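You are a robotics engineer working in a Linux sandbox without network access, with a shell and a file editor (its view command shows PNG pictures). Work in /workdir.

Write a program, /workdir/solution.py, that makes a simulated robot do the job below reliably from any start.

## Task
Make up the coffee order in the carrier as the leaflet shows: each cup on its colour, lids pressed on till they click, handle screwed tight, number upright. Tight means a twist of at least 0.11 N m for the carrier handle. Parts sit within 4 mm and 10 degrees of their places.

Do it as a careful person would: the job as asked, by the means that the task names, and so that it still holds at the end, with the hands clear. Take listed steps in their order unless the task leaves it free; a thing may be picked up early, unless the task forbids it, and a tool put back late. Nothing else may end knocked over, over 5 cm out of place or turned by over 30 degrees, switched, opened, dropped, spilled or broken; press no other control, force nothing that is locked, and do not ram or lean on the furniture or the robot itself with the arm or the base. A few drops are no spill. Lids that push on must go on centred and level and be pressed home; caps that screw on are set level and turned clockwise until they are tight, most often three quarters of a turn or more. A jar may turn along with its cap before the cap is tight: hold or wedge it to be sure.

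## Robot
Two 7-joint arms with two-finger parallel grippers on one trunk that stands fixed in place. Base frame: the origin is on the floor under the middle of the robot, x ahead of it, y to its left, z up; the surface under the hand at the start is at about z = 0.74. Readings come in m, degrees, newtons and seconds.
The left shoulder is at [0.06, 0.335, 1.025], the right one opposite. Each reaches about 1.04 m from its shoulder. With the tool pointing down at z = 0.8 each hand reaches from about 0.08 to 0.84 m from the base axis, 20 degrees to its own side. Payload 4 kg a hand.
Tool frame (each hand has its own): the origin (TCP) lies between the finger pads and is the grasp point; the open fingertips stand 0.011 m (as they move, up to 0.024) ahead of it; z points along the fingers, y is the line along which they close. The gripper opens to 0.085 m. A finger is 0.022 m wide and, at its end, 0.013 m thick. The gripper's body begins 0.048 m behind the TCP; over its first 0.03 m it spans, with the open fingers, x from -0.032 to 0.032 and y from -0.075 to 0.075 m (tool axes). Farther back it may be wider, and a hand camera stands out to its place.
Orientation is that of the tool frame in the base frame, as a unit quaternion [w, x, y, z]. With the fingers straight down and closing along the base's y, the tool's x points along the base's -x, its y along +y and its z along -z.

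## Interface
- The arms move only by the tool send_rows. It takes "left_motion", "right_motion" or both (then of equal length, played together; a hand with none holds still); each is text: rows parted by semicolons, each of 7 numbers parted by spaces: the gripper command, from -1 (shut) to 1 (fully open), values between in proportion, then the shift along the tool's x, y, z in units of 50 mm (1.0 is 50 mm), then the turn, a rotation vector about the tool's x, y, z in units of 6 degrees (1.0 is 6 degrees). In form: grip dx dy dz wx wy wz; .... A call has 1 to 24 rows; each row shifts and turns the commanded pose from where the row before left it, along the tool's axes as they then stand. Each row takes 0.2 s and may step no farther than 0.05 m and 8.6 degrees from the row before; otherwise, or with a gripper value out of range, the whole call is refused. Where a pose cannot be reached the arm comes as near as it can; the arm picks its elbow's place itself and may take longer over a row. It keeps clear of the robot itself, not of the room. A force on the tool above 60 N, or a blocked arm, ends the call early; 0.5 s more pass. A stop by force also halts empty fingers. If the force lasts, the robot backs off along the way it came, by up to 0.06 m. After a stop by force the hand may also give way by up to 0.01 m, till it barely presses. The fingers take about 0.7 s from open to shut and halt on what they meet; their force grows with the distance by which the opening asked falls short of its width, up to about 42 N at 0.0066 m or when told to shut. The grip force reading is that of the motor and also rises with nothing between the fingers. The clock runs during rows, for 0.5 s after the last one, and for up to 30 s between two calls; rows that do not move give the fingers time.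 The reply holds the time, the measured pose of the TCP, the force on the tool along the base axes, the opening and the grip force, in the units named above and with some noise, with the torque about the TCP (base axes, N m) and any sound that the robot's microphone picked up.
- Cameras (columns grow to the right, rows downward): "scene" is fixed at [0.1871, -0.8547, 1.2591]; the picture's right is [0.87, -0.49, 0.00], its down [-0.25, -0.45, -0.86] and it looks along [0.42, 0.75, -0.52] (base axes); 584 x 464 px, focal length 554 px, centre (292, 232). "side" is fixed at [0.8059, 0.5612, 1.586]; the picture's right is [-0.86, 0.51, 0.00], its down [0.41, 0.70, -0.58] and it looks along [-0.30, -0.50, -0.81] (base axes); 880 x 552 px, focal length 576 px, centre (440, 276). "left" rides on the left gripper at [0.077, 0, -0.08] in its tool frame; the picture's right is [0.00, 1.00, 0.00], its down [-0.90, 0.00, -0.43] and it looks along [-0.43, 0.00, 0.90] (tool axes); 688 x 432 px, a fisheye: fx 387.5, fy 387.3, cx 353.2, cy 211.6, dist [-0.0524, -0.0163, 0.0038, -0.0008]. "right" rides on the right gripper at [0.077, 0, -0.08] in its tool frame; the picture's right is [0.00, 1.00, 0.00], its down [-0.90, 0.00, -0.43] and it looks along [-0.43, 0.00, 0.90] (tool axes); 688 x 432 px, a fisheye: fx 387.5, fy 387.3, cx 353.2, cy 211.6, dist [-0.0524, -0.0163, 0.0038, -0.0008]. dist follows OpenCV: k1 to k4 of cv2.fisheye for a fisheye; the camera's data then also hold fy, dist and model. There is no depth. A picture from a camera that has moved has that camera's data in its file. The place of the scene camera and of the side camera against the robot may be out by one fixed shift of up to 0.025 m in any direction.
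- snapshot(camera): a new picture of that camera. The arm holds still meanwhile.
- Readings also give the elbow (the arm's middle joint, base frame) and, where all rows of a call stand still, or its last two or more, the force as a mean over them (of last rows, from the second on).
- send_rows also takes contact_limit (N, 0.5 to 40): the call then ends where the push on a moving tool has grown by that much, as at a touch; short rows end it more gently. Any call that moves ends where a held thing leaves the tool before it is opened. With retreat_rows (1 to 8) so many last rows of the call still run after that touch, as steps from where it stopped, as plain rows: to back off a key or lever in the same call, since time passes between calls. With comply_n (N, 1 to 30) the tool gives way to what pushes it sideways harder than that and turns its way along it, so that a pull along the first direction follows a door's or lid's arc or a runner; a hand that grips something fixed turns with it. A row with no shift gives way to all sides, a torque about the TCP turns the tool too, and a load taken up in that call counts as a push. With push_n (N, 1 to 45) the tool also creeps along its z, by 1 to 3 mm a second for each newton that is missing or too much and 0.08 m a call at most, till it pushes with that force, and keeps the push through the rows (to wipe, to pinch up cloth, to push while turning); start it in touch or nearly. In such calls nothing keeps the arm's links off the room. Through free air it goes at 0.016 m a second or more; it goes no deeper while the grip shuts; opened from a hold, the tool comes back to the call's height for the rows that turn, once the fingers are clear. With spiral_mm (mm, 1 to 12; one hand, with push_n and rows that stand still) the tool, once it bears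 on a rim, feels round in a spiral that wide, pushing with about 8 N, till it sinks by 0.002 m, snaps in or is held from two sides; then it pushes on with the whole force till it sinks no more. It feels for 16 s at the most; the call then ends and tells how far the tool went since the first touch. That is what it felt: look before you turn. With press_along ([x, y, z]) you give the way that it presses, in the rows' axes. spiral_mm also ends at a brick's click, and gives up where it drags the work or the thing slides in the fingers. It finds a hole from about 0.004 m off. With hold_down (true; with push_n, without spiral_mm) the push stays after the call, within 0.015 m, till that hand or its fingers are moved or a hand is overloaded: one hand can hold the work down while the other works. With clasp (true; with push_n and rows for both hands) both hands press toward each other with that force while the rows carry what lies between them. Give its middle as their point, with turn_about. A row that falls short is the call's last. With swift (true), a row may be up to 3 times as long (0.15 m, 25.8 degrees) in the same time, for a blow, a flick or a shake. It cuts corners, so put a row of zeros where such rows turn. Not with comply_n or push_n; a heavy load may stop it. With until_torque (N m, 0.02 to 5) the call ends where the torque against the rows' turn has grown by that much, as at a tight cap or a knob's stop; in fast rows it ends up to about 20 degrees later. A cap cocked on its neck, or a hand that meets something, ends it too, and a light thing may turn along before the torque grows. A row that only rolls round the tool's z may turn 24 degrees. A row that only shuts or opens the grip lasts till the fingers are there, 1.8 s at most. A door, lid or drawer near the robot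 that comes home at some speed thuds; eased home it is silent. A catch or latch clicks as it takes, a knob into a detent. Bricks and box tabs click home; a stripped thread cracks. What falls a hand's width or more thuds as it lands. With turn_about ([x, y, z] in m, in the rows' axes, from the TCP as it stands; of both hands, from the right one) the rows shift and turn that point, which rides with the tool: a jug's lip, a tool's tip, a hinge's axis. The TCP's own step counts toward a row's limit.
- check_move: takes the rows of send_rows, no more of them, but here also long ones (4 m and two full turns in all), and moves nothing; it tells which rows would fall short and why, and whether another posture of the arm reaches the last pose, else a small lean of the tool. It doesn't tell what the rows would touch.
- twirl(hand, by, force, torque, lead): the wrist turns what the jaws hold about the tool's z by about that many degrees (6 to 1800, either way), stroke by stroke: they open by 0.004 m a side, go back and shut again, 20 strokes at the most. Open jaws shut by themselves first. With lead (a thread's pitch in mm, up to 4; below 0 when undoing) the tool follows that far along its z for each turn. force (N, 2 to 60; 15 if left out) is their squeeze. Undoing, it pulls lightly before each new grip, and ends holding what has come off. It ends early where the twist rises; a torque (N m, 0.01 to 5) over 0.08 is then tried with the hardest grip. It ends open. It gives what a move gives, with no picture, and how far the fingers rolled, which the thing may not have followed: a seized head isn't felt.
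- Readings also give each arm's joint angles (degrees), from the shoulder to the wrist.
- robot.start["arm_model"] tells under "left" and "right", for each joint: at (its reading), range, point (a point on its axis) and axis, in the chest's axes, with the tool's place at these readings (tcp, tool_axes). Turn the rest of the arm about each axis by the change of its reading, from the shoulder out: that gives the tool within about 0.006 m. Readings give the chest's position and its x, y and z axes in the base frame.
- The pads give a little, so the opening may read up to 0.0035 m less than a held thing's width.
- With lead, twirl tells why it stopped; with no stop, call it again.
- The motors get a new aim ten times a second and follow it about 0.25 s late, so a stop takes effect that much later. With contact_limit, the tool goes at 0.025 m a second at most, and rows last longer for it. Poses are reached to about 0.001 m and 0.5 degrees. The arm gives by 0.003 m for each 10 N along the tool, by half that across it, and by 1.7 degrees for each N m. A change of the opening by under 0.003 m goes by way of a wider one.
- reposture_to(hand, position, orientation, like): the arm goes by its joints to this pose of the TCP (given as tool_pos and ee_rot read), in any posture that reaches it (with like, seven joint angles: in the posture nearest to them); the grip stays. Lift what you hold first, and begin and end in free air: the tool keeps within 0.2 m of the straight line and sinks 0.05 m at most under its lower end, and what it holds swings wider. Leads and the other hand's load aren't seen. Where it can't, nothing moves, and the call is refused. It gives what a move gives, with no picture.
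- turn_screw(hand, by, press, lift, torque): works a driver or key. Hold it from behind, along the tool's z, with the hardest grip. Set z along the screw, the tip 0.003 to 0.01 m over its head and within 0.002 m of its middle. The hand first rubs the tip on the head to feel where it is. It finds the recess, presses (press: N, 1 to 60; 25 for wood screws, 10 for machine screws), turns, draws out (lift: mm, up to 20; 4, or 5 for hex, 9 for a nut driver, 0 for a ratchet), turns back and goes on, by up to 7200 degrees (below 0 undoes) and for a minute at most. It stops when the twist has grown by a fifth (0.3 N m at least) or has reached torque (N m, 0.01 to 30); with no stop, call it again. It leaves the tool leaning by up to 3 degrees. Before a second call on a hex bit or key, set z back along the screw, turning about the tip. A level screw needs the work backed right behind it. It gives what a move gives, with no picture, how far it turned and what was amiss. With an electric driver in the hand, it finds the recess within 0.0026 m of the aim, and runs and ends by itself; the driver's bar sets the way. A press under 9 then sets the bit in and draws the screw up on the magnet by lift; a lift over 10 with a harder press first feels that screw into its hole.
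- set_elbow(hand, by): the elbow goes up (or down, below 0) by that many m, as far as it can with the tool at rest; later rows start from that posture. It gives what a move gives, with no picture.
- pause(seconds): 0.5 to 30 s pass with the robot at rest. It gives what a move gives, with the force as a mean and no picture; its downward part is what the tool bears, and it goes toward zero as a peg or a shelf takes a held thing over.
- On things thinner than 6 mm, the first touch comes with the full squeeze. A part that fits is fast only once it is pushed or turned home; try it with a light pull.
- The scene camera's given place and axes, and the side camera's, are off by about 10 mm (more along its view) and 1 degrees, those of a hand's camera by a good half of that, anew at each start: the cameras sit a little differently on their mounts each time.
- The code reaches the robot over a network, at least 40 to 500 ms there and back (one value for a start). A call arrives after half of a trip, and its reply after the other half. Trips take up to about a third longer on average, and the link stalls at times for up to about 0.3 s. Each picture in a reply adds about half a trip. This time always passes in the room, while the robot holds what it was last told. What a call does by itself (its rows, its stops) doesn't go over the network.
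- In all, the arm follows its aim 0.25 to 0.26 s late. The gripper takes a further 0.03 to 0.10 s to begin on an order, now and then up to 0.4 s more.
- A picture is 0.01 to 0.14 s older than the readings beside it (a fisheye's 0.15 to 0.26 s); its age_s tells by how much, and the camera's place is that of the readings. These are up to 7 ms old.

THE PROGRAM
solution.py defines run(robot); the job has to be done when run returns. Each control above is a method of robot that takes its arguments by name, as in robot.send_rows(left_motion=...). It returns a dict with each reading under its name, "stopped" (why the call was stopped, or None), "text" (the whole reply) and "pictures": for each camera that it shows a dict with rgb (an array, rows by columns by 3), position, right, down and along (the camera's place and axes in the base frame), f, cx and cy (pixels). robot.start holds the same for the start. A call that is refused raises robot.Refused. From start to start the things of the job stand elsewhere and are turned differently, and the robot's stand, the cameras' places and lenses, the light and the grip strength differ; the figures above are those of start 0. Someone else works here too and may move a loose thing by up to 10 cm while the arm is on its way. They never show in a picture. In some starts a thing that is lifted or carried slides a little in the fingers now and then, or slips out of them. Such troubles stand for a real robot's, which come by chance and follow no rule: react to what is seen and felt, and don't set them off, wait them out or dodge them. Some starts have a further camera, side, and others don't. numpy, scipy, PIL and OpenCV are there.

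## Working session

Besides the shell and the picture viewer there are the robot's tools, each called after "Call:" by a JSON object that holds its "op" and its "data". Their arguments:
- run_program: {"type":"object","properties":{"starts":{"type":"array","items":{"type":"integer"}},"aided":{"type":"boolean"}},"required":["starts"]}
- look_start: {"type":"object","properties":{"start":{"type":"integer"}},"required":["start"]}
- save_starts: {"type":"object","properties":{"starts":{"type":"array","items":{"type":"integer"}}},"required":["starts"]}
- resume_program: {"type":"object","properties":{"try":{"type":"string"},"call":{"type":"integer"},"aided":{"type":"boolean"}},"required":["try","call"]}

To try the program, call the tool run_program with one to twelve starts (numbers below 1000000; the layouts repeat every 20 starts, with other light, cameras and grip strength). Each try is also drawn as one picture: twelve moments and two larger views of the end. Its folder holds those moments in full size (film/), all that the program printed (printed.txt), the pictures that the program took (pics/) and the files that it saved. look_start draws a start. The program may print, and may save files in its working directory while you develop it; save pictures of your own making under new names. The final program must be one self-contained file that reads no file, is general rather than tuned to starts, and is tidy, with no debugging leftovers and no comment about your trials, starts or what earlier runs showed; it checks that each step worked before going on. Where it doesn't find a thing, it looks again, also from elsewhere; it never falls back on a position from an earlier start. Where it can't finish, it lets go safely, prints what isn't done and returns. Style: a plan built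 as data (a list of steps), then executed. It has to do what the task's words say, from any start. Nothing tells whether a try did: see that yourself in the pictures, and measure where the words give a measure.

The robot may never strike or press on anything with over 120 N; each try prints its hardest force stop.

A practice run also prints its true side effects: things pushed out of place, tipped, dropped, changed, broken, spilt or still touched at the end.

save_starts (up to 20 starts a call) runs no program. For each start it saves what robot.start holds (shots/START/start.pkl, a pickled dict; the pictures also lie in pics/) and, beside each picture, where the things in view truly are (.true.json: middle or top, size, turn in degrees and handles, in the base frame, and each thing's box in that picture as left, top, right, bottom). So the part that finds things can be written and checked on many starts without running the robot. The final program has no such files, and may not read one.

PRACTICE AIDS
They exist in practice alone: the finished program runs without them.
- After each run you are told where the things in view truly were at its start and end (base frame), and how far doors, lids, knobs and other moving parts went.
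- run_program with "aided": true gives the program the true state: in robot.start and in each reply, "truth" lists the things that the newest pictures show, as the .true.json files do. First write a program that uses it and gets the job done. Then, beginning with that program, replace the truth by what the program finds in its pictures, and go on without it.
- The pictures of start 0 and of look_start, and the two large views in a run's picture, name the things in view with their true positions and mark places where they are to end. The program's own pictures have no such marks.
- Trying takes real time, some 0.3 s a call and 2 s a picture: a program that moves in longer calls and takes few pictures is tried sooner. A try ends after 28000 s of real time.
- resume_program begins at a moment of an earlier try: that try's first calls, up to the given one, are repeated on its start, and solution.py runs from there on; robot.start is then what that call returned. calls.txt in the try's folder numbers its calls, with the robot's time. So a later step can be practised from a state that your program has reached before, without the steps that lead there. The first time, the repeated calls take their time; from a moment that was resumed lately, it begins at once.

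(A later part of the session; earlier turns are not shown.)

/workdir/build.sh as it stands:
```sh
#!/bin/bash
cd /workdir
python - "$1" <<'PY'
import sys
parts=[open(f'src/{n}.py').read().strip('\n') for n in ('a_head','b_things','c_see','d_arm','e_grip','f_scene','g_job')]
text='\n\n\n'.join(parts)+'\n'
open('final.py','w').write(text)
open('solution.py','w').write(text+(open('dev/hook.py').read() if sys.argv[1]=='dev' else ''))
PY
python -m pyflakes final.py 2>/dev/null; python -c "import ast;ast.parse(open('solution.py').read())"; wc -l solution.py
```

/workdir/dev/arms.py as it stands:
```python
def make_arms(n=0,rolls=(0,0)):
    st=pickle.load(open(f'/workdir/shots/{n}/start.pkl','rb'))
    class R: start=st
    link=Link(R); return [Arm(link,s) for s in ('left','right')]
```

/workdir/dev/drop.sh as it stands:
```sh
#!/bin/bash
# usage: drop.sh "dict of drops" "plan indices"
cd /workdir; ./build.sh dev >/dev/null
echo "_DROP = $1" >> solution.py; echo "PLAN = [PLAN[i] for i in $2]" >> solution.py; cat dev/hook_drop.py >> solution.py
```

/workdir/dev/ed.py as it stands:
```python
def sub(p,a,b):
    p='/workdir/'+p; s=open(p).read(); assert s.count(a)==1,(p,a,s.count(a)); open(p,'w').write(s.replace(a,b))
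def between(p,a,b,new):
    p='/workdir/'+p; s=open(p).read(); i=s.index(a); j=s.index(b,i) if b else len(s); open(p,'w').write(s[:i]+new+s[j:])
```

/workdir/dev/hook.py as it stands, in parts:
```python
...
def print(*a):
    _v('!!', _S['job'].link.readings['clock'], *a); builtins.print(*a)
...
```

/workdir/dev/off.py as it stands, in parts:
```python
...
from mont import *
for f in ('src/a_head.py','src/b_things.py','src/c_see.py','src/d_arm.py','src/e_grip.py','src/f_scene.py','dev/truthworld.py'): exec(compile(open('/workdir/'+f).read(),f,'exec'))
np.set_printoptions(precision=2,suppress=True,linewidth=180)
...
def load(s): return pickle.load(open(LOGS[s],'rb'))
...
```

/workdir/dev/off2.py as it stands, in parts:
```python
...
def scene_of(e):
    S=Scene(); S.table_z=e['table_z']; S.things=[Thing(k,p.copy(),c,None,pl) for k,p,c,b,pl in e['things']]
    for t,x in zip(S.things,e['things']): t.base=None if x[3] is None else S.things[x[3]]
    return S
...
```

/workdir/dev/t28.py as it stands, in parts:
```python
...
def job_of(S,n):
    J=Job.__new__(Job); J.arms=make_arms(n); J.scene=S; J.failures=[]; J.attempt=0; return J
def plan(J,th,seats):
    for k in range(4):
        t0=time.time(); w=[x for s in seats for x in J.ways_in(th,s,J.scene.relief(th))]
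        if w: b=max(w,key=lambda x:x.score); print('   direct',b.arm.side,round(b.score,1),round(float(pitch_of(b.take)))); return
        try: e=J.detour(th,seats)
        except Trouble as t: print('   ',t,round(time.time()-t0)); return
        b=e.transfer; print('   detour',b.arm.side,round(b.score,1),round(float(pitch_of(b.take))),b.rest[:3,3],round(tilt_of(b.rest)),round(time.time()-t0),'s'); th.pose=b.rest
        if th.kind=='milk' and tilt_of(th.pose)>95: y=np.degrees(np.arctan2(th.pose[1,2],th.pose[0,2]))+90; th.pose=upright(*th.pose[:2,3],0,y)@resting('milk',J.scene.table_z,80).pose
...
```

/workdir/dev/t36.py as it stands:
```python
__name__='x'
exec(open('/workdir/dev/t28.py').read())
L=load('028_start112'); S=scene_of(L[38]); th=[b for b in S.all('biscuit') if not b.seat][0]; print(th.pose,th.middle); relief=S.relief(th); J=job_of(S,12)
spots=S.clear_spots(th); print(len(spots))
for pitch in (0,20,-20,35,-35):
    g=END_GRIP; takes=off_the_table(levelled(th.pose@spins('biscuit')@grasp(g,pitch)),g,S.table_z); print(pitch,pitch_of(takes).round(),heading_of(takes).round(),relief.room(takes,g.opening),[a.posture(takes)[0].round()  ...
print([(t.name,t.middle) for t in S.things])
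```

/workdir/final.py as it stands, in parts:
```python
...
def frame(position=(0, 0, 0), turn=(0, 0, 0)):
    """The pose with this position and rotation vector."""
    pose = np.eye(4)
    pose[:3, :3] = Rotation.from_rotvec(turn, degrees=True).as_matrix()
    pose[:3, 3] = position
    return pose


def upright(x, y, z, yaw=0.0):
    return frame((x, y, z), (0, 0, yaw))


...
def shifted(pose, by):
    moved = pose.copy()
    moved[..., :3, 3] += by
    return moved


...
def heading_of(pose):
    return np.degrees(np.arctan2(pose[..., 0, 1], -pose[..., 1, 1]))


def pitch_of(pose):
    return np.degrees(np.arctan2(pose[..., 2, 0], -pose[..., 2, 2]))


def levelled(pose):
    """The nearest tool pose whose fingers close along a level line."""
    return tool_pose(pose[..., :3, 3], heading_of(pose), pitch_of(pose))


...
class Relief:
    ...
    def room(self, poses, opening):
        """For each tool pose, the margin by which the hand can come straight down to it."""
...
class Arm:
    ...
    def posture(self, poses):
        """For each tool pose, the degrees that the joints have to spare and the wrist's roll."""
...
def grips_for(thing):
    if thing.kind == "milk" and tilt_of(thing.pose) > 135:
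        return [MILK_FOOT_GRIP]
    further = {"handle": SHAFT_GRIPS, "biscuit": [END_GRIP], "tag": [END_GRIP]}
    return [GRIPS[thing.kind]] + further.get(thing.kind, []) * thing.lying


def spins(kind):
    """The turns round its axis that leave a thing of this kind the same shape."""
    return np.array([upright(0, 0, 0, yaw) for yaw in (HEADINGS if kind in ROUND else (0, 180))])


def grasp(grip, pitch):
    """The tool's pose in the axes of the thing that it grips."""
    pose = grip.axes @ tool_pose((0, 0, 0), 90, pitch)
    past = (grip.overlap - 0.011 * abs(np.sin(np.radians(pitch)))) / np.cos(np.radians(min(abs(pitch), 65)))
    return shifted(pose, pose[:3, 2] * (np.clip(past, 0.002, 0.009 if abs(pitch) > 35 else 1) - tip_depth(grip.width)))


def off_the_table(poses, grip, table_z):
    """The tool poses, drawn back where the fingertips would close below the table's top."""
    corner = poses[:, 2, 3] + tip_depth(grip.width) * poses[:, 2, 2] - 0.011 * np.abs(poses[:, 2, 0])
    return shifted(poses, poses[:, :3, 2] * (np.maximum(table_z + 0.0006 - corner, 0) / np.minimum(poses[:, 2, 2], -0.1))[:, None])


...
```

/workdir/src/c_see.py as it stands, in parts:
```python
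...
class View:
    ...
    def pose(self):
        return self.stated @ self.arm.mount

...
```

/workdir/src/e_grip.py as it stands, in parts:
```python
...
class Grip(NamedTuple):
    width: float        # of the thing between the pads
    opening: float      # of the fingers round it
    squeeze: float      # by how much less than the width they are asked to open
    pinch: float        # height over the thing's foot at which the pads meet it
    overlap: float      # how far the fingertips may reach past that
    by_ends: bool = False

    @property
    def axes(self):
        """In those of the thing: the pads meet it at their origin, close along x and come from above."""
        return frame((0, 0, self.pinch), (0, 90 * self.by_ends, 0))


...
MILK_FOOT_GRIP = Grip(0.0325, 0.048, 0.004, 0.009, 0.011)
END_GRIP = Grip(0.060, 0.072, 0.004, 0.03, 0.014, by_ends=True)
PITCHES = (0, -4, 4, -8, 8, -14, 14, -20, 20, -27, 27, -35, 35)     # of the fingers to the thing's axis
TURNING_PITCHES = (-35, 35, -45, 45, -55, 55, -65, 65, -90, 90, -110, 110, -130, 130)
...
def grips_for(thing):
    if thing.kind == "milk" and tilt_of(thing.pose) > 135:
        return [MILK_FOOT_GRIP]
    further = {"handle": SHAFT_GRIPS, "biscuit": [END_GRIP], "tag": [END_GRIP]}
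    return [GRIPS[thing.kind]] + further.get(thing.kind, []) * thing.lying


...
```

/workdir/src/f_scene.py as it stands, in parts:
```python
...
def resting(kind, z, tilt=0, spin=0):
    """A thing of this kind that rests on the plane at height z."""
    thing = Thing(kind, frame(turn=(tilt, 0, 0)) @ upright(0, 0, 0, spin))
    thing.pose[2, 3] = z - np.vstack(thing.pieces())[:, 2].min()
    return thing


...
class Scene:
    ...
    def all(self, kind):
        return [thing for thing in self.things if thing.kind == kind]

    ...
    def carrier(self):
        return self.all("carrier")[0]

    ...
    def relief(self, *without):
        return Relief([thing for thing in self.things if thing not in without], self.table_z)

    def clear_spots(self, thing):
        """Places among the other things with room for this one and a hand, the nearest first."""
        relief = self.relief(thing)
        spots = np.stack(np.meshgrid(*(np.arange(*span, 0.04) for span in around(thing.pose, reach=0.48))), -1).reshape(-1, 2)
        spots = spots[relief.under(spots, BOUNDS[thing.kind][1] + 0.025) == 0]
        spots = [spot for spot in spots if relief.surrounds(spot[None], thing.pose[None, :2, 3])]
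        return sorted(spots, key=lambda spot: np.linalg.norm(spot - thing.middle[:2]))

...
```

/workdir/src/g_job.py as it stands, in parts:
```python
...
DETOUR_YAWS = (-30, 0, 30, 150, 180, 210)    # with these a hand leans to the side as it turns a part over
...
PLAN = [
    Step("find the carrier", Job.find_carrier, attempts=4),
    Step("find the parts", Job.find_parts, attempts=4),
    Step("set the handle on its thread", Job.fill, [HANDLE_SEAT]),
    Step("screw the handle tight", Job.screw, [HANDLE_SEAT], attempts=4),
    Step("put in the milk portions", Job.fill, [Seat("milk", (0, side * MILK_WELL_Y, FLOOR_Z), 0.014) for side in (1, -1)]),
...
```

```bash
cd /workdir; cat > /tmp/e5.py <<'E'
exec(open('/workdir/dev/ed.py').read())
E_='src/e_grip.py'
sub(E_,'''    by_ends: bool = False
''','''    turn: tuple = (0, 0, 0)     # of a grip that closes along another of the thing's axes than x
''')
sub(E_,'''frame((0, 0, self.pinch), (0, 90 * self.by_ends, 0))''','''frame((0, 0, self.pinch), self.turn)''')
sub(E_,'''END_GRIP = Grip(0.060, 0.072, 0.004, 0.03, 0.014, by_ends=True)
''','''END_GRIP = Grip(0.060, 0.072, 0.004, 0.03, 0.014, (0, 90, 0))
FACE_GRIP = Grip(0.010, 0.024, 0.004, 0.045, 0.014, (0, 0, 90))
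''')
sub(E_,'''"biscuit": [END_GRIP],''','''"biscuit": [END_GRIP, FACE_GRIP],''')
E
python /tmp/e5.py; ./build.sh dev; cat >> dev/t36.py <<'E'
plan(J,th,PLAN[7].seats[-1:])
E
python dev/t36.py | tail -4; dev/drop.sh "{'handle':[0.5],'cup':[0,0.25],'lid':[0.4,0,-0.4,0,0.7]}" "[0,1,2,5,6]"
```

```text
1785 solution.py
35 [  36. -144.] [-174. -174.] [-1. -1.] [array([-216., -214.]), array([  8., -32.])]
-35 [-34. 146.] [-174. -174.] [-1. -1.] [array([  39., -734.]), array([ -29., -289.])]
[('carrier', array([0.45 , 0.017, 0.755])), ('leaflet', array([ 0.857, -0.024,  0.873])), ('caddy', array([ 0.611, -0.287,  0.757])), ('tag', array([ 0.612, -0.245,  0.784])), ('biscuit', array([ 0.366, -0.058,  0.775])), ('biscuit', array([ 0.492, -0.198,  0.753])), ('lid', array([ 0.494, -0.277,  0.748])), ('lid', array([ 0.377, -0.192,  0.748])), ('lid', array([ 0.42 , -0.4  ,  0.748])), ('lid', array([ 0.627, -0.076,  0.748])), ('milk', array([0.617, 0.169, 0.753])), ('milk', array([0.621, 0.259, 0.753])), ('handle', array([0.465, 0.017, 0.815])), ('green cup', array([0.438, 0.409, 0.771])), ('red cup', array([0.424, 0.202, 0.771])), ('yellow cup', array([0.709, 0.38 , 0.771])), ('blue cup', array([0.391, 0.286, 0.771]))]
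    no hand can bring the biscuit to its place 19
```

Call:
{"op": "run_program", "data": {"starts": [104,106,109,115], "aided": true}}

```text
start 104: the program ran to its end; ended at 945 s after 442 calls; force stops 0; side effects: none; picture: runs/030_start104/film.png
truly, at the start (base frame, m): cup carrier middle [0.372, 0.12, 0.754], turned -90.0 degrees; red espresso cup middle [0.308, 0.353, 0.771], turned 36.0 degrees; green espresso cup middle [0.595, 0.363, 0.771], turned 141.0 degrees; blue espresso cup middle [0.413, 0.333, 0.771], turned -15.0 degrees; yellow espresso cup middle [0.332, 0.537, 0.771], turned -171.0 degrees; milk portion middle [0.717, 0.334, 0.753], turned 132.0 degrees; wrapped biscuit middle [0.606, -0.091, 0.784], turned -90.0 degrees; milk portion middle [0.581, 0.277, 0.753], turned 142.0 degrees; wrapped biscuit middle [0.607, -0.156, 0.784], turned -90.0 degrees; number tag middle [0.606, -0.019, 0.784], turned -90.0 degrees; espresso lid middle [0.354, -0.06, 0.748], turned 168.0 degrees; espresso lid middle [0.247, -0.209, 0.748], turned 50.0 degrees; espresso lid middle [0.504, -0.33, 0.748], turned -29.0 degrees; espresso lid middle [0.456, -0.189, 0.748], turned -4.0 degrees; carrier handle middle [0.59, 0.188, 0.797], turned -156.0 degrees; wooden caddy middle [0.606, -0.061, 0.755], turned -90.0 degrees
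truly, at the end (base frame, m): cup carrier middle [0.373, 0.12, 0.754], turned -91.0 degrees; red espresso cup middle [0.432, 0.194, 0.776], turned 45.0 degrees; green espresso cup middle [0.431, 0.046, 0.776], turned 140.0 degrees; blue espresso cup middle [0.345, 0.194, 0.776], turned -44.0 degrees; yellow espresso cup middle [0.343, 0.046, 0.776], turned 109.0 degrees; milk portion middle [0.717, 0.334, 0.753], turned 132.0 degrees; wrapped biscuit middle [0.606, -0.091, 0.784], turned -90.0 degrees; milk portion middle [0.582, 0.271, 0.753], turned 141.0 degrees; wrapped biscuit middle [0.607, -0.156, 0.784], turned -90.0 degrees; number tag middle [0.606, -0.019, 0.784], turned -90.0 degrees; espresso lid middle [0.375, -0.104, 0.748], turned 167.0 degrees; espresso lid middle [0.247, -0.209, 0.748], turned 50.0 degrees; espresso lid middle [0.343, 0.046, 0.81], turned 45.0 degrees; espresso lid middle [0.432, 0.194, 0.81], turned 76.0 degrees; carrier handle middle [0.388, 0.119, 0.815], turned 170.0 degrees
set the handle on its thread: the left hand did not arrive: forced drop
put each cup on its colour: the left hand did not arrive: forced drop
press the lids on: the right hand did not arrive: forced drop
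press the lids on: the right hand did not arrive: forced drop
press the lids on: the lid has been moved
press the lids on: the fingers did not close on the lid
press the lids on: the fingers did not close on the lid
press the lids on: the fingers did not close on the lid
press the lids on: the fingers did not close on the lid
press the lids on: the fingers did not close on the lid
press the lids on: the fingers did not close on the lid
press the lids on: the fingers did not close on the lid
FAILED press the lids on
The order is made up.

start 106: the program ran to its end; ended at 916 s after 449 calls; force stops 0; side effects: none; picture: runs/030_start106/film.png
truly, at the start (base frame, m): cup carrier middle [0.563, 0.125, 0.754], turned -85.0 degrees; red espresso cup middle [0.373, 0.314, 0.771], turned 9.0 degrees; green espresso cup middle [0.572, 0.343, 0.771], turned 171.0 degrees; blue espresso cup middle [0.466, 0.413, 0.771], turned 155.0 degrees; yellow espresso cup middle [0.468, 0.314, 0.771], turned -38.0 degrees; milk portion middle [0.367, 0.131, 0.753], turned -84.0 degrees; wrapped biscuit middle [0.625, -0.185, 0.784], turned -88.0 degrees; milk portion middle [0.666, 0.42, 0.753], turned 36.0 degrees; wrapped biscuit middle [0.627, -0.25, 0.784], turned -88.0 degrees; number tag middle [0.622, -0.113, 0.784], turned -88.0 degrees; espresso lid middle [0.39, -0.057, 0.748], turned 155.0 degrees; espresso lid middle [0.377, -0.246, 0.748], turned -87.0 degrees; espresso lid middle [0.765, -0.255, 0.748], turned -161.0 degrees; espresso lid middle [0.489, -0.251, 0.748], turned 133.0 degrees; carrier handle middle [0.699, -0.107, 0.797], turned 106.0 degrees; wooden caddy middle [0.624, -0.155, 0.755], turned -88.0 degrees
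truly, at the end (base frame, m): cup carrier middle [0.563, 0.125, 0.754], turned -85.0 degrees; red espresso cup middle [0.616, 0.204, 0.776], turned -5.0 degrees; green espresso cup middle [0.628, 0.057, 0.776], turned -174.0 degrees; blue espresso cup middle [0.528, 0.196, 0.776], turned 121.0 degrees; yellow espresso cup middle [0.54, 0.048, 0.776], turned -33.0 degrees; milk portion middle [0.367, 0.131, 0.753], turned -84.0 degrees; wrapped biscuit middle [0.625, -0.185, 0.784], turned -88.0 degrees; milk portion middle [0.666, 0.42, 0.753], turned 36.0 degrees; wrapped biscuit middle [0.627, -0.25, 0.784], turned -88.0 degrees; number tag middle [0.622, -0.113, 0.784], turned -88.0 degrees; espresso lid middle [0.628, 0.057, 0.81], turned -141.0 degrees; espresso lid middle [0.453, 0.095, 0.761], turned -55.0 degrees; espresso lid middle [0.616, 0.204, 0.81], turned -153.0 degrees; espresso lid middle [0.54, 0.048, 0.81], turned -146.0 degrees; carrier handle middle [0.682, 0.059, 0.756], turned -166.0 degrees
set the handle on its thread: the right hand did not arrive: forced drop
set the handle on its thread: no hand can bring the handle to its place
set the handle on its thread: no hand can bring the handle to its place
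set the handle on its thread: no hand can bring the handle to its place
set the handle on its thread: no hand can bring the handle to its place
set the handle on its thread: no hand can bring the handle to its place
set the handle on its thread: no hand can bring the handle to its place
set the handle on its thread: no hand can bring the handle to its place
set the handle on its thread: no hand can bring the handle to its place
set the handle on its thread: no hand can bring the handle to its place
FAILED set the handle on its thread
put each cup on its colour: the left hand did not arrive: forced drop
press the lids on: the right hand did not arrive: forced drop
press the lids on: the right hand did not arrive: forced drop
press the lids on: the left hand did not arrive: forced drop
press the lids on: the lid is not under the hand
press the lids on: the fingers did not close on the lid
press the lids on: the fingers did not close on the lid
press the lids on: the fingers did not close on the lid
press the lids on: the lid is not under the hand
press the lids on: the fingers did not close on the lid
press the lids on: the lid is not under the hand
FAILED press the lids on
The order is made up.

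start 109: the program ran to its end; ended at 671 s after 393 calls; force stops 0; side effects: none; picture: runs/030_start109/film.png
truly, at the start (base frame, m): cup carrier middle [0.449, 0.08, 0.754], turned -90.0 degrees; red espresso cup middle [0.633, 0.125, 0.771], turned -93.0 degrees; green espresso cup middle [0.577, 0.373, 0.771], turned -33.0 degrees; blue espresso cup middle [0.429, 0.494, 0.771], turned -115.0 degrees; yellow espresso cup middle [0.429, 0.271, 0.771], turned -125.0 degrees; milk portion middle [0.651, 0.28, 0.753], turned -179.0 degrees; wrapped biscuit middle [0.591, -0.195, 0.784], turned -92.0 degrees; milk portion middle [0.4, 0.363, 0.753], turned -28.0 degrees; wrapped biscuit middle [0.588, -0.26, 0.784], turned -92.0 degrees; number tag middle [0.594, -0.123, 0.784], turned -92.0 degrees; espresso lid middle [0.318, -0.104, 0.748], turned -78.0 degrees; espresso lid middle [0.359, -0.287, 0.748], turned 3.0 degrees; espresso lid middle [0.46, -0.127, 0.748], turned 20.0 degrees; espresso lid middle [0.734, -0.247, 0.748], turned -34.0 degrees; carrier handle middle [0.535, -0.239, 0.797], turned -72.0 degrees; wooden caddy middle [0.592, -0.165, 0.755], turned -92.0 degrees
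truly, at the end (base frame, m): cup carrier middle [0.449, 0.08, 0.754], turned -90.0 degrees; red espresso cup middle [0.508, 0.155, 0.776], turned -62.0 degrees; green espresso cup middle [0.507, 0.007, 0.776], turned -77.0 degrees; blue espresso cup middle [0.42, 0.155, 0.776], turned -167.0 degrees; yellow espresso cup middle [0.419, 0.007, 0.776], turned -172.0 degrees; milk portion middle [0.651, 0.28, 0.753], turned -179.0 degrees; wrapped biscuit middle [0.591, -0.195, 0.784], turned -92.0 degrees; milk portion middle [0.4, 0.363, 0.753], turned -28.0 degrees; wrapped biscuit middle [0.588, -0.26, 0.784], turned -92.0 degrees; number tag middle [0.594, -0.123, 0.784], turned -92.0 degrees; espresso lid middle [0.507, 0.007, 0.81], turned -18.0 degrees; espresso lid middle [0.419, 0.007, 0.81], turned 142.0 degrees; espresso lid middle [0.42, 0.155, 0.81], turned 100.0 degrees; espresso lid middle [0.508, 0.155, 0.81], turned 1.0 degrees; carrier handle middle [0.464, 0.08, 0.815], turned -31.0 degrees
set the handle on its thread: the right hand did not arrive: forced drop
put each cup on its colour: the left hand did not arrive: forced drop
press the lids on: the right hand did not arrive: forced drop
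press the lids on: the right hand did not arrive: forced drop
press the lids on: the right hand did not arrive: forced drop
The order is made up.

start 115: the program ran to its end; ended at 993 s after 636 calls; force stops 0; side effects: none; picture: runs/030_start115/film.png
truly, at the start (base frame, m): cup carrier middle [0.577, -0.083, 0.754], turned -90.0 degrees; red espresso cup middle [0.661, 0.128, 0.771], turned 78.0 degrees; green espresso cup middle [0.803, 0.102, 0.771], turned -101.0 degrees; blue espresso cup middle [0.501, 0.383, 0.771], turned 138.0 degrees; yellow espresso cup middle [0.79, -0.005, 0.771], turned 173.0 degrees; milk portion middle [0.751, -0.127, 0.753], turned -71.0 degrees; wrapped biscuit middle [0.744, -0.366, 0.784], turned -95.0 degrees; milk portion middle [0.69, 0.287, 0.753], turned -68.0 degrees; wrapped biscuit middle [0.738, -0.431, 0.784], turned -95.0 degrees; number tag middle [0.751, -0.295, 0.784], turned -95.0 degrees; espresso lid middle [0.51, -0.32, 0.748], turned -179.0 degrees; espresso lid middle [0.518, -0.414, 0.748], turned 67.0 degrees; espresso lid middle [0.646, -0.255, 0.748], turned -89.0 degrees; espresso lid middle [0.635, -0.484, 0.748], turned -50.0 degrees; carrier handle middle [0.591, -0.321, 0.797], turned 132.0 degrees; wooden caddy middle [0.747, -0.337, 0.755], turned -95.0 degrees
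truly, at the end (base frame, m): cup carrier middle [0.575, -0.083, 0.754], turned -90.0 degrees; red espresso cup middle [0.634, -0.009, 0.776], turned 66.0 degrees; green espresso cup middle [0.633, -0.158, 0.776], turned -121.0 degrees; blue espresso cup middle [0.546, -0.009, 0.776], turned 87.0 degrees; yellow espresso cup middle [0.545, -0.158, 0.776], turned 173.0 degrees; milk portion middle [0.751, -0.127, 0.753], turned -71.0 degrees; wrapped biscuit middle [0.744, -0.366, 0.784], turned -95.0 degrees; milk portion middle [0.69, 0.287, 0.753], turned -68.0 degrees; wrapped biscuit middle [0.738, -0.431, 0.784], turned -95.0 degrees; number tag middle [0.751, -0.295, 0.784], turned -95.0 degrees; espresso lid middle [0.51, -0.32, 0.748], turned -179.0 degrees; espresso lid middle [0.633, -0.158, 0.81], turned 143.0 degrees; espresso lid middle [0.538, -0.07, 0.766], turned 180.0 degrees; espresso lid middle [0.634, -0.009, 0.81], turned 33.0 degrees; carrier handle middle [0.59, -0.083, 0.815], turned 174.0 degrees; hazelnut syrup bottle middle [0.6, 0.8, 0.812], turned -90.0 degrees
set the handle on its thread: the right hand did not arrive: forced drop
put each cup on its colour: the left hand did not arrive: forced drop
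press the lids on: the right hand did not arrive: forced drop
press the lids on: the right hand did not arrive: forced drop
press the lids on: the right hand did not arrive: forced drop
press the lids on: the lid is not to be seen
press the lids on: the lid is not to be seen
press the lids on: the lid is not to be seen
press the lids on: the lid is not to be seen
press the lids on: the lid is not to be seen
press the lids on: the lid is not to be seen
press the lids on: the lid is not to be seen
FAILED press the lids on
The order is made up.
```

```bash
cd /workdir; awk '/FORCED DROP lid/{c++} c>=1' runs/030_start104/verbose.txt | grep -v "track carrier\|track caddy" | grep -v "  look.*p\(25\|5\) " | sed 's/\[[0-9., ]*\] by/by/' | cut -c1-130 | head -64 | tail -52; awk '/FORCED DROP handle/{c++} c>=1' runs/030_start106/verbose.txt | cut -c1-170 | head -10
```

```text
  look 59 right 548.7 [0.432 0.192 0.873] h80 p0 [ 43  56 -28  52  24  75  12]
     track_held lid None ['slide 0.4 x0.3 t0.3', 0.78] by [ 0.5 -1.5 -0.3] err [ 0.4 -0.7 -0.9] tilt 0.5/0
     track red cup True by [-0.4 -0.2  0. ] err [ 0.6 -0.7 -0.3] tilt 0.0/0
    > send_rows 556.5 ['heard: snap', 'stopped in row 3 (right hand): ']
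    lowered [ 0.3 -0.1  0. ] 556.5
  look 60 right 559.9 [0.432 0.195 0.865] h80 p-1 [ 44  58 -28  51  24  76  13]
     track lid True by [ 0.  -0.2  0. ] err [ 1.  -1.1 -0. ] tilt 0.0/0
lid -> blue (-0.074, -0.044, 0.062) right p0 score 5.9 564.0
  look 61 right 573.8 [ 0.352 -0.056  0.911] h70 p0 [ 19  25 -32 106  16  53  10]
     track lid True by [ 0.4 -0.3  0. ] err [ 0.6 -0.3 -0. ] tilt 0.0/0
  look 62 right 577.1 [ 0.356 -0.064  0.804] h70 p-0 [ 24  35 -25 113  25  35   4]
     track lid True by [-0.1  0.   0. ] err [ 0.6 -0.3 -0. ] tilt 0.0/0
    gripped 0.0517 25.8
  look 63 right 586.8 [ 0.355 -0.06   0.768] h70 p0 [ 27  40 -21 115  28  29   1]
  FORCED DROP lid [ 0.338 -0.01   0.86 ]
!! 597.7 press the lids on: the right hand did not arrive: forced drop
  look 64 right 606.4 [0.407 0.13  0.946] h29 p10 [ 46  35 -15  77  16  59 -36]
  look 65 right 612.1 [ 0.371 -0.029  0.974] h21 p10 [ 35  15 -15 103  11  52 -34]
     track lid False by [0. 0. 0.] err [ 14.6 -17.3  -0. ] tilt 0.0/180
     find_again lid True by [-16.6  14.2   0. ] err [-2. -3. -0.] tilt 0.0/180
lid -> blue (-0.074, -0.044, 0.062) right p0 score 5.8 612.1
  look 66 right 624.5 [ 0.338 -0.043  0.908] h-80 p-0 [  48   21    3  107   -1   50 -123]
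     track lid True by [1.1 6.  0. ] err [-0.9  3.  -0. ] tilt 0.0/180
  look 67 right 627.9 [ 0.34  -0.039  0.803] h-80 p-0 [  48   33    3  113   -3   33 -122]
     presence lid 0.0 err [-40.9  62.   -0. ] tilt 0.0/180
     track lid False by [0. 0. 0.] err [-40.9  62.   -0. ] tilt 0.0/180
!! 627.9 press the lids on: the lid has been moved
  look 68 right 639.8 [0.4   0.135 0.947] h54 p10 [ 37  36 -28  78  20  59 -14]
  look 69 right 645.4 [ 0.352 -0.025  0.939] h46 p10 [ 23  18 -29 109  13  44 -12]
     presence lid 0.0 err [-40.9  62.   -0. ] tilt 0.0/180
     find_again lid True by [ 41.2 -65.7   0. ] err [ 0.4 -3.8 -0. ] tilt 0.0/180
lid -> yellow (0.074, -0.044, 0.062) right p-8 score 5.7 645.4
  look 70 right 657.4 [ 0.376 -0.218  0.912] h0 p-8 [  4  20 -17 111   3  57 -22]
     track lid True by [ 0.  -0.4  0. ] err [ 1.  -1.1 -0. ] tilt 0.0/0
  look 71 right 660.6 [ 0.375 -0.217  0.804] h0 p-8 [  6  32 -14 118   7  37 -25]
     track lid True by [-0.3 -0.2  0. ] err [ 0.7 -1.3 -0. ] tilt 0.0/0
    gripped 0.0514 25.5
  look 72 right 666.5 [ 0.375 -0.218  0.769] h-0 p-8 [  8  37 -11 119   9  31 -27]
  look 73 right 673.2 [0.344 0.049 0.873] h39 p-8 [ 37  40 -24  86  14  64 -25]
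     track_held lid None ['slide 0.3 x0.3 t0.6', 0.76] by [ 0.2 -1.6 -0. ] err [ 1.3 -0.7 -0. ] tilt 1.1/0
     track yellow cup True by [0.1 0.3 0. ] err [ 0.9 -1.5 -0.3] tilt 0.0/0
    > send_rows 681.9 ['heard: snap', 'stopped in row 3 (right hand): ']
    lowered [0.5 0.2 0.6] 681.9
  look 74 right 685.1 [0.346 0.051 0.867] h39 p-9 [ 37  41 -23  85  13  65 -24]
     track lid True by [-1.2 -0.3  0. ] err [ 0.2 -0.5 -0. ] tilt 0.0/0
lid -> blue (-0.074, -0.044, 0.062) right p0 score 5.7 689.4
  look 75 right 698.0 [ 0.38  -0.106  0.91 ] h-90 p0 [  42   20    9  109   -4   50 -120]
     track lid True by [0.1 7.8 0. ] err [ 0.4  4.  -0. ] tilt 0.0/180
  look 76 right 701.4 [ 0.381 -0.098  0.802] h-90 p-0 [  40   32    6  115   -6   32 -119]
     track lid True by [-0.4 -2.2  0. ] err [ 0.1  1.8 -0. ] tilt 0.0/180
!! 711.7 press the lids on: the fingers did not close on the lid
  look 77 right 723.8 [0.389 0.144 0.944] h79 p10 [ 33  39 -34  77  20  60   9]
  FORCED DROP handle [ 0.662 -0.001  0.912]
!! 181.6 set the handle on its thread: the right hand did not arrive: forced drop
  look 19 right 189.1 [0.584 0.143 0.947] h67 p10 [37 55 -9 36  4 79 24]
     track carrier True [0.88] by [ 0.1 -0.7  0. ] err [ 1.  -0.7  0.9] tilt 0.0/0 yaw -0.6
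  look 20 right 193.3 [0.684 0.028 0.991] h54 p10 [26 58 -7 21  2 90 24]
     presence handle 0.01 err [-20.1 -60.3  41.9] tilt 0.0/86
     find_again handle True [0.23, 0.18, 0.03, 0.26, 0.72, 0.0, 0.39, 0.33, 0.55, 0.2, 0.3, 0.17] by [ 20.9  59.9 -41.9] err [ 0.8 -0.4 -0. ] tilt 86.9/86
!! 193.3 set the handle on its thread: no hand can bring the handle to its place
!! 193.3 set the handle on its thread: no hand can bring the handle to its place
!! 193.3 set the handle on its thread: no hand can bring the handle to its place
```

```bash
cd /workdir; cat > dev/t37.py <<'E'
__name__='x'
exec(open('/workdir/dev/t28.py').read())
L=load('028_start112'); S=scene_of(L[38]); th=[b for b in S.all('biscuit') if not b.seat][0]; relief=S.relief(th); J=job_of(S,12)
spots=S.clear_spots(th); g=FACE_GRIP
rest=resting('biscuit',S.table_z+0.002); rests=np.array([upright(*spots[0],0,y)@shifted(rest.pose,rest.middle*(-1,-1,0)) for y in DETOUR_YAWS])
for st in (th.pose,th.reversed):
  for pitch in (35,-35,45,-45,55,-55,90,-90):
    takes=off_the_table(levelled(st@spins('biscuit')@grasp(g,pitch)),g,S.table_z); puts=rests@grasp(g,pitch); print(pitch,pitch_of(takes).round(),heading_of(takes).round(),relief.room(takes,g.opening),[a.posture(takes)[0].round() for a in J.arms],relief.room(puts,0.042),J.arms[1].posture(puts)[0].round())
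L=load('030_start106'); S=scene_of(L[21]); th=S.all('handle')[0]; relief=S.relief(th); J=job_of(S,6); print(th.pose,S.carrier.pose[:2,3])
for g in grips_for(th):
  lean=np.degrees(np.arctan2(th.pose[2,1],th.pose[2,0])); turns=np.array([upright(0,0,0,lean+s) for s in (-90,90)])
  for pitch in (35,-35,45,-45,55,-55,90,-90,110,-110):
    takes=off_the_table(levelled(th.pose@turns@grasp(g,pitch)),g,S.table_z); k=np.argmin(abs(pitch_of(takes))); print(g.pinch,pitch,pitch_of(takes)[k].round(),heading_of(takes)[k].round(),relief.room(takes,g.opening)[k],[a.posture(takes)[0][k].round() for a in J.arms])
E
python dev/t37.py
```

```text
35 [-57. 127.] [-84.  96.] [-1. -1.] [array([ -696., -1036.]), array([ 45., -12.])] [0.026 0.026 0.026 0.026 0.026 0.026] [ 27.  12.   4.  19. -15. -25.]
-35 [-127.   57.] [-84.  96.] [-1. -1.] [array([-1036.,  -696.]), array([-12.,  27.])] [ 0.012  0.026  0.026 -1.     0.026  0.026] [ 19. -15. -25.  32.  21.  19.]
45 [-47. 137.] [-84.  96.] [-1. -1.] [array([-568., -996.]), array([ 40., -22.])] [0.012 0.026 0.026 0.026 0.026 0.026] [ 20.   3.  -2.   8. -26. -41.]
-45 [-137.   47.] [-84.  96.] [-1. -1.] [array([-996., -568.]), array([-22.,  28.])] [ 0.002  0.026  0.026 -1.     0.026  0.026] [ 17. -26. -41.  20.   5.   2.]
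55 [-37. 147.] [-84.  96.] [-1. -1.] [array([-431., -932.]), array([ 37., -31.])] [-1.     0.012  0.026  0.012  0.026  0.026] [  8. -13. -19.  -3. -31. -52.]
-55 [-147.   37.] [-84.  96.] [-1. -1.] [array([-932., -431.]), array([-31.,  30.])] [ 0.002  0.008  0.008 -1.    -1.     0.008] [ 17. -31. -52.   8. -13. -19.]
90 [  -2. -178.] [-84.  96.] [ 0.018 -1.   ] [array([  18., -566.]), array([ 26., -63.])] [-1. -1. -1. -1. -1. -1.] [ -63. -238. -269.   -0.   -4.  -18.]
-90 [178.   2.] [-84.  96.] [-1.     0.018] [array([-566.,   18.]), array([-63.,  26.])] [-1. -1. -1. -1. -1. -1.] [  27.   -4.  -18.  -63. -238. -269.]
35 [123. -53.] [-84.  96.] [-1. -1.] [array([-10.,  -1.]), array([-26.,  35.])] [0.026 0.026 0.026 0.026 0.026 0.026] [ 27.  12.   4.  19. -15. -25.]
-35 [  53. -123.] [-84.  96.] [-1. -1.] [array([-1.,  3.]), array([ 33., -26.])] [ 0.012  0.026  0.026 -1.     0.026  0.026] [ 19. -15. -25.  32.  21.  19.]
45 [133. -43.] [-84.  96.] [-1. -1.] [array([-9., 16.]), array([-47.,  44.])] [0.012 0.026 0.026 0.026 0.026 0.026] [ 20.   3.  -2.   8. -26. -41.]
-45 [  43. -133.] [-84.  96.] [-1. -1.] [array([16., -2.]), array([ 40., -47.])] [ 0.002  0.026  0.026 -1.     0.026  0.026] [ 17. -26. -41.  20.   5.   2.]
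55 [143. -33.] [-84.  96.] [-1. -1.] [array([-39.,  24.]), array([-70.,  49.])] [-1.     0.012  0.026  0.012  0.026  0.026] [  8. -13. -19.  -3. -31. -52.]
-55 [  33. -143.] [-84.  96.] [-1. -1.] [array([ 24., -39.]), array([ 38., -70.])] [ 0.002  0.008  0.008 -1.    -1.     0.008] [ 17. -31. -52.   8. -13. -19.]
90 [178.   2.] [-84.  96.] [-1.     0.026] [array([-500.,   26.]), array([-69.,  27.])] [-1. -1. -1. -1. -1. -1.] [ -63. -238. -269.   -0.   -4.  -18.]
-90 [  -2. -178.] [-84.  96.] [ 0.026 -1.   ] [array([  31., -500.]), array([ 27., -69.])] [-1. -1. -1. -1. -1. -1.] [  27.   -4.  -18.  -63. -238. -269.]
[[-0.999  0.     0.048  0.68 ]
 [ 0.048 -0.055  0.997  0.001]
 [ 0.003  0.998  0.055  0.753]
 [ 0.     0.     0.     1.   ]] [0.579 0.125]
0.107 35 -52.0 87.0 -1.0 [np.float64(44.0), np.float64(-685.0)]
0.107 -35 52.0 -93.0 -1.0 [np.float64(44.0), np.float64(-685.0)]
0.107 45 -42.0 87.0 -1.0 [np.float64(49.0), np.float64(-576.0)]
0.107 -45 42.0 -93.0 -1.0 [np.float64(49.0), np.float64(-576.0)]
0.107 55 -32.0 87.0 -1.0 [np.float64(48.0), np.float64(-462.0)]
0.107 -55 32.0 -93.0 -1.0 [np.float64(48.0), np.float64(-462.0)]
0.107 90 3.0 87.0 -1.0 [np.float64(36.0), np.float64(-76.0)]
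0.107 -90 -3.0 -93.0 -1.0 [np.float64(36.0), np.float64(-76.0)]
0.107 110 23.0 87.0 -1.0 [np.float64(15.0), np.float64(26.0)]
0.107 -110 -23.0 -93.0 -1.0 [np.float64(15.0), np.float64(26.0)]
0.07 35 -52.0 87.0 -1.0 [np.float64(46.0), np.float64(-586.0)]
0.07 -35 52.0 -93.0 -1.0 [np.float64(45.0), np.float64(-586.0)]
0.07 45 -42.0 87.0 -1.0 [np.float64(49.0), np.float64(-485.0)]
0.07 -45 42.0 -93.0 -1.0 [np.float64(49.0), np.float64(-485.0)]
0.07 55 -32.0 87.0 -1.0 [np.float64(47.0), np.float64(-376.0)]
0.07 -55 32.0 -93.0 -1.0 [np.float64(47.0), np.float64(-376.0)]
0.07 90 3.0 87.0 -1.0 [np.float64(30.0), np.float64(-15.0)]
0.07 -90 -3.0 -93.0 -1.0 [np.float64(30.0), np.float64(-15.0)]
0.07 110 23.0 87.0 -1.0 [np.float64(-2.0), np.float64(34.0)]
0.07 -110 -23.0 -93.0 -1.0 [np.float64(-2.0), np.float64(34.0)]
0.05 35 -52.0 87.0 -1.0 [np.float64(47.0), np.float64(-538.0)]
0.05 -35 52.0 -93.0 -1.0 [np.float64(46.0), np.float64(-538.0)]
0.05 45 -42.0 87.0 -1.0 [np.float64(48.0), np.float64(-437.0)]
0.05 -45 42.0 -93.0 -1.0 [np.float64(48.0), np.float64(-437.0)]
0.05 55 -32.0 87.0 -1.0 [np.float64(46.0), np.float64(-331.0)]
0.05 -55 32.0 -93.0 -1.0 [np.float64(46.0), np.float64(-331.0)]
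0.05 90 3.0 87.0 -1.0 [np.float64(27.0), np.float64(7.0)]
0.05 -90 -3.0 -93.0 -1.0 [np.float64(27.0), np.float64(7.0)]
0.05 110 23.0 87.0 -1.0 [np.float64(-33.0), np.float64(37.0)]
0.05 -110 -23.0 -93.0 -1.0 [np.float64(-33.0), np.float64(37.0)]
0.038 35 -52.0 87.0 -1.0 [np.float64(47.0), np.float64(-510.0)]
0.038 -35 52.0 -93.0 -1.0 [np.float64(46.0), np.float64(-510.0)]
0.038 45 -42.0 87.0 -1.0 [np.float64(48.0), np.float64(-409.0)]
0.038 -45 42.0 -93.0 -1.0 [np.float64(48.0), np.float64(-409.0)]
0.038 55 -32.0 87.0 -1.0 [np.float64(46.0), np.float64(-304.0)]
0.038 -55 32.0 -93.0 -1.0 [np.float64(46.0), np.float64(-304.0)]
0.038 90 3.0 87.0 -1.0 [np.float64(25.0), np.float64(13.0)]
0.038 -90 -3.0 -93.0 -1.0 [np.float64(25.0), np.float64(13.0)]
0.038 110 23.0 87.0 -1.0 [np.float64(-50.0), np.float64(39.0)]
0.038 -110 -23.0 -93.0 -1.0 [np.float64(-50.0), np.float64(39.0)]
```

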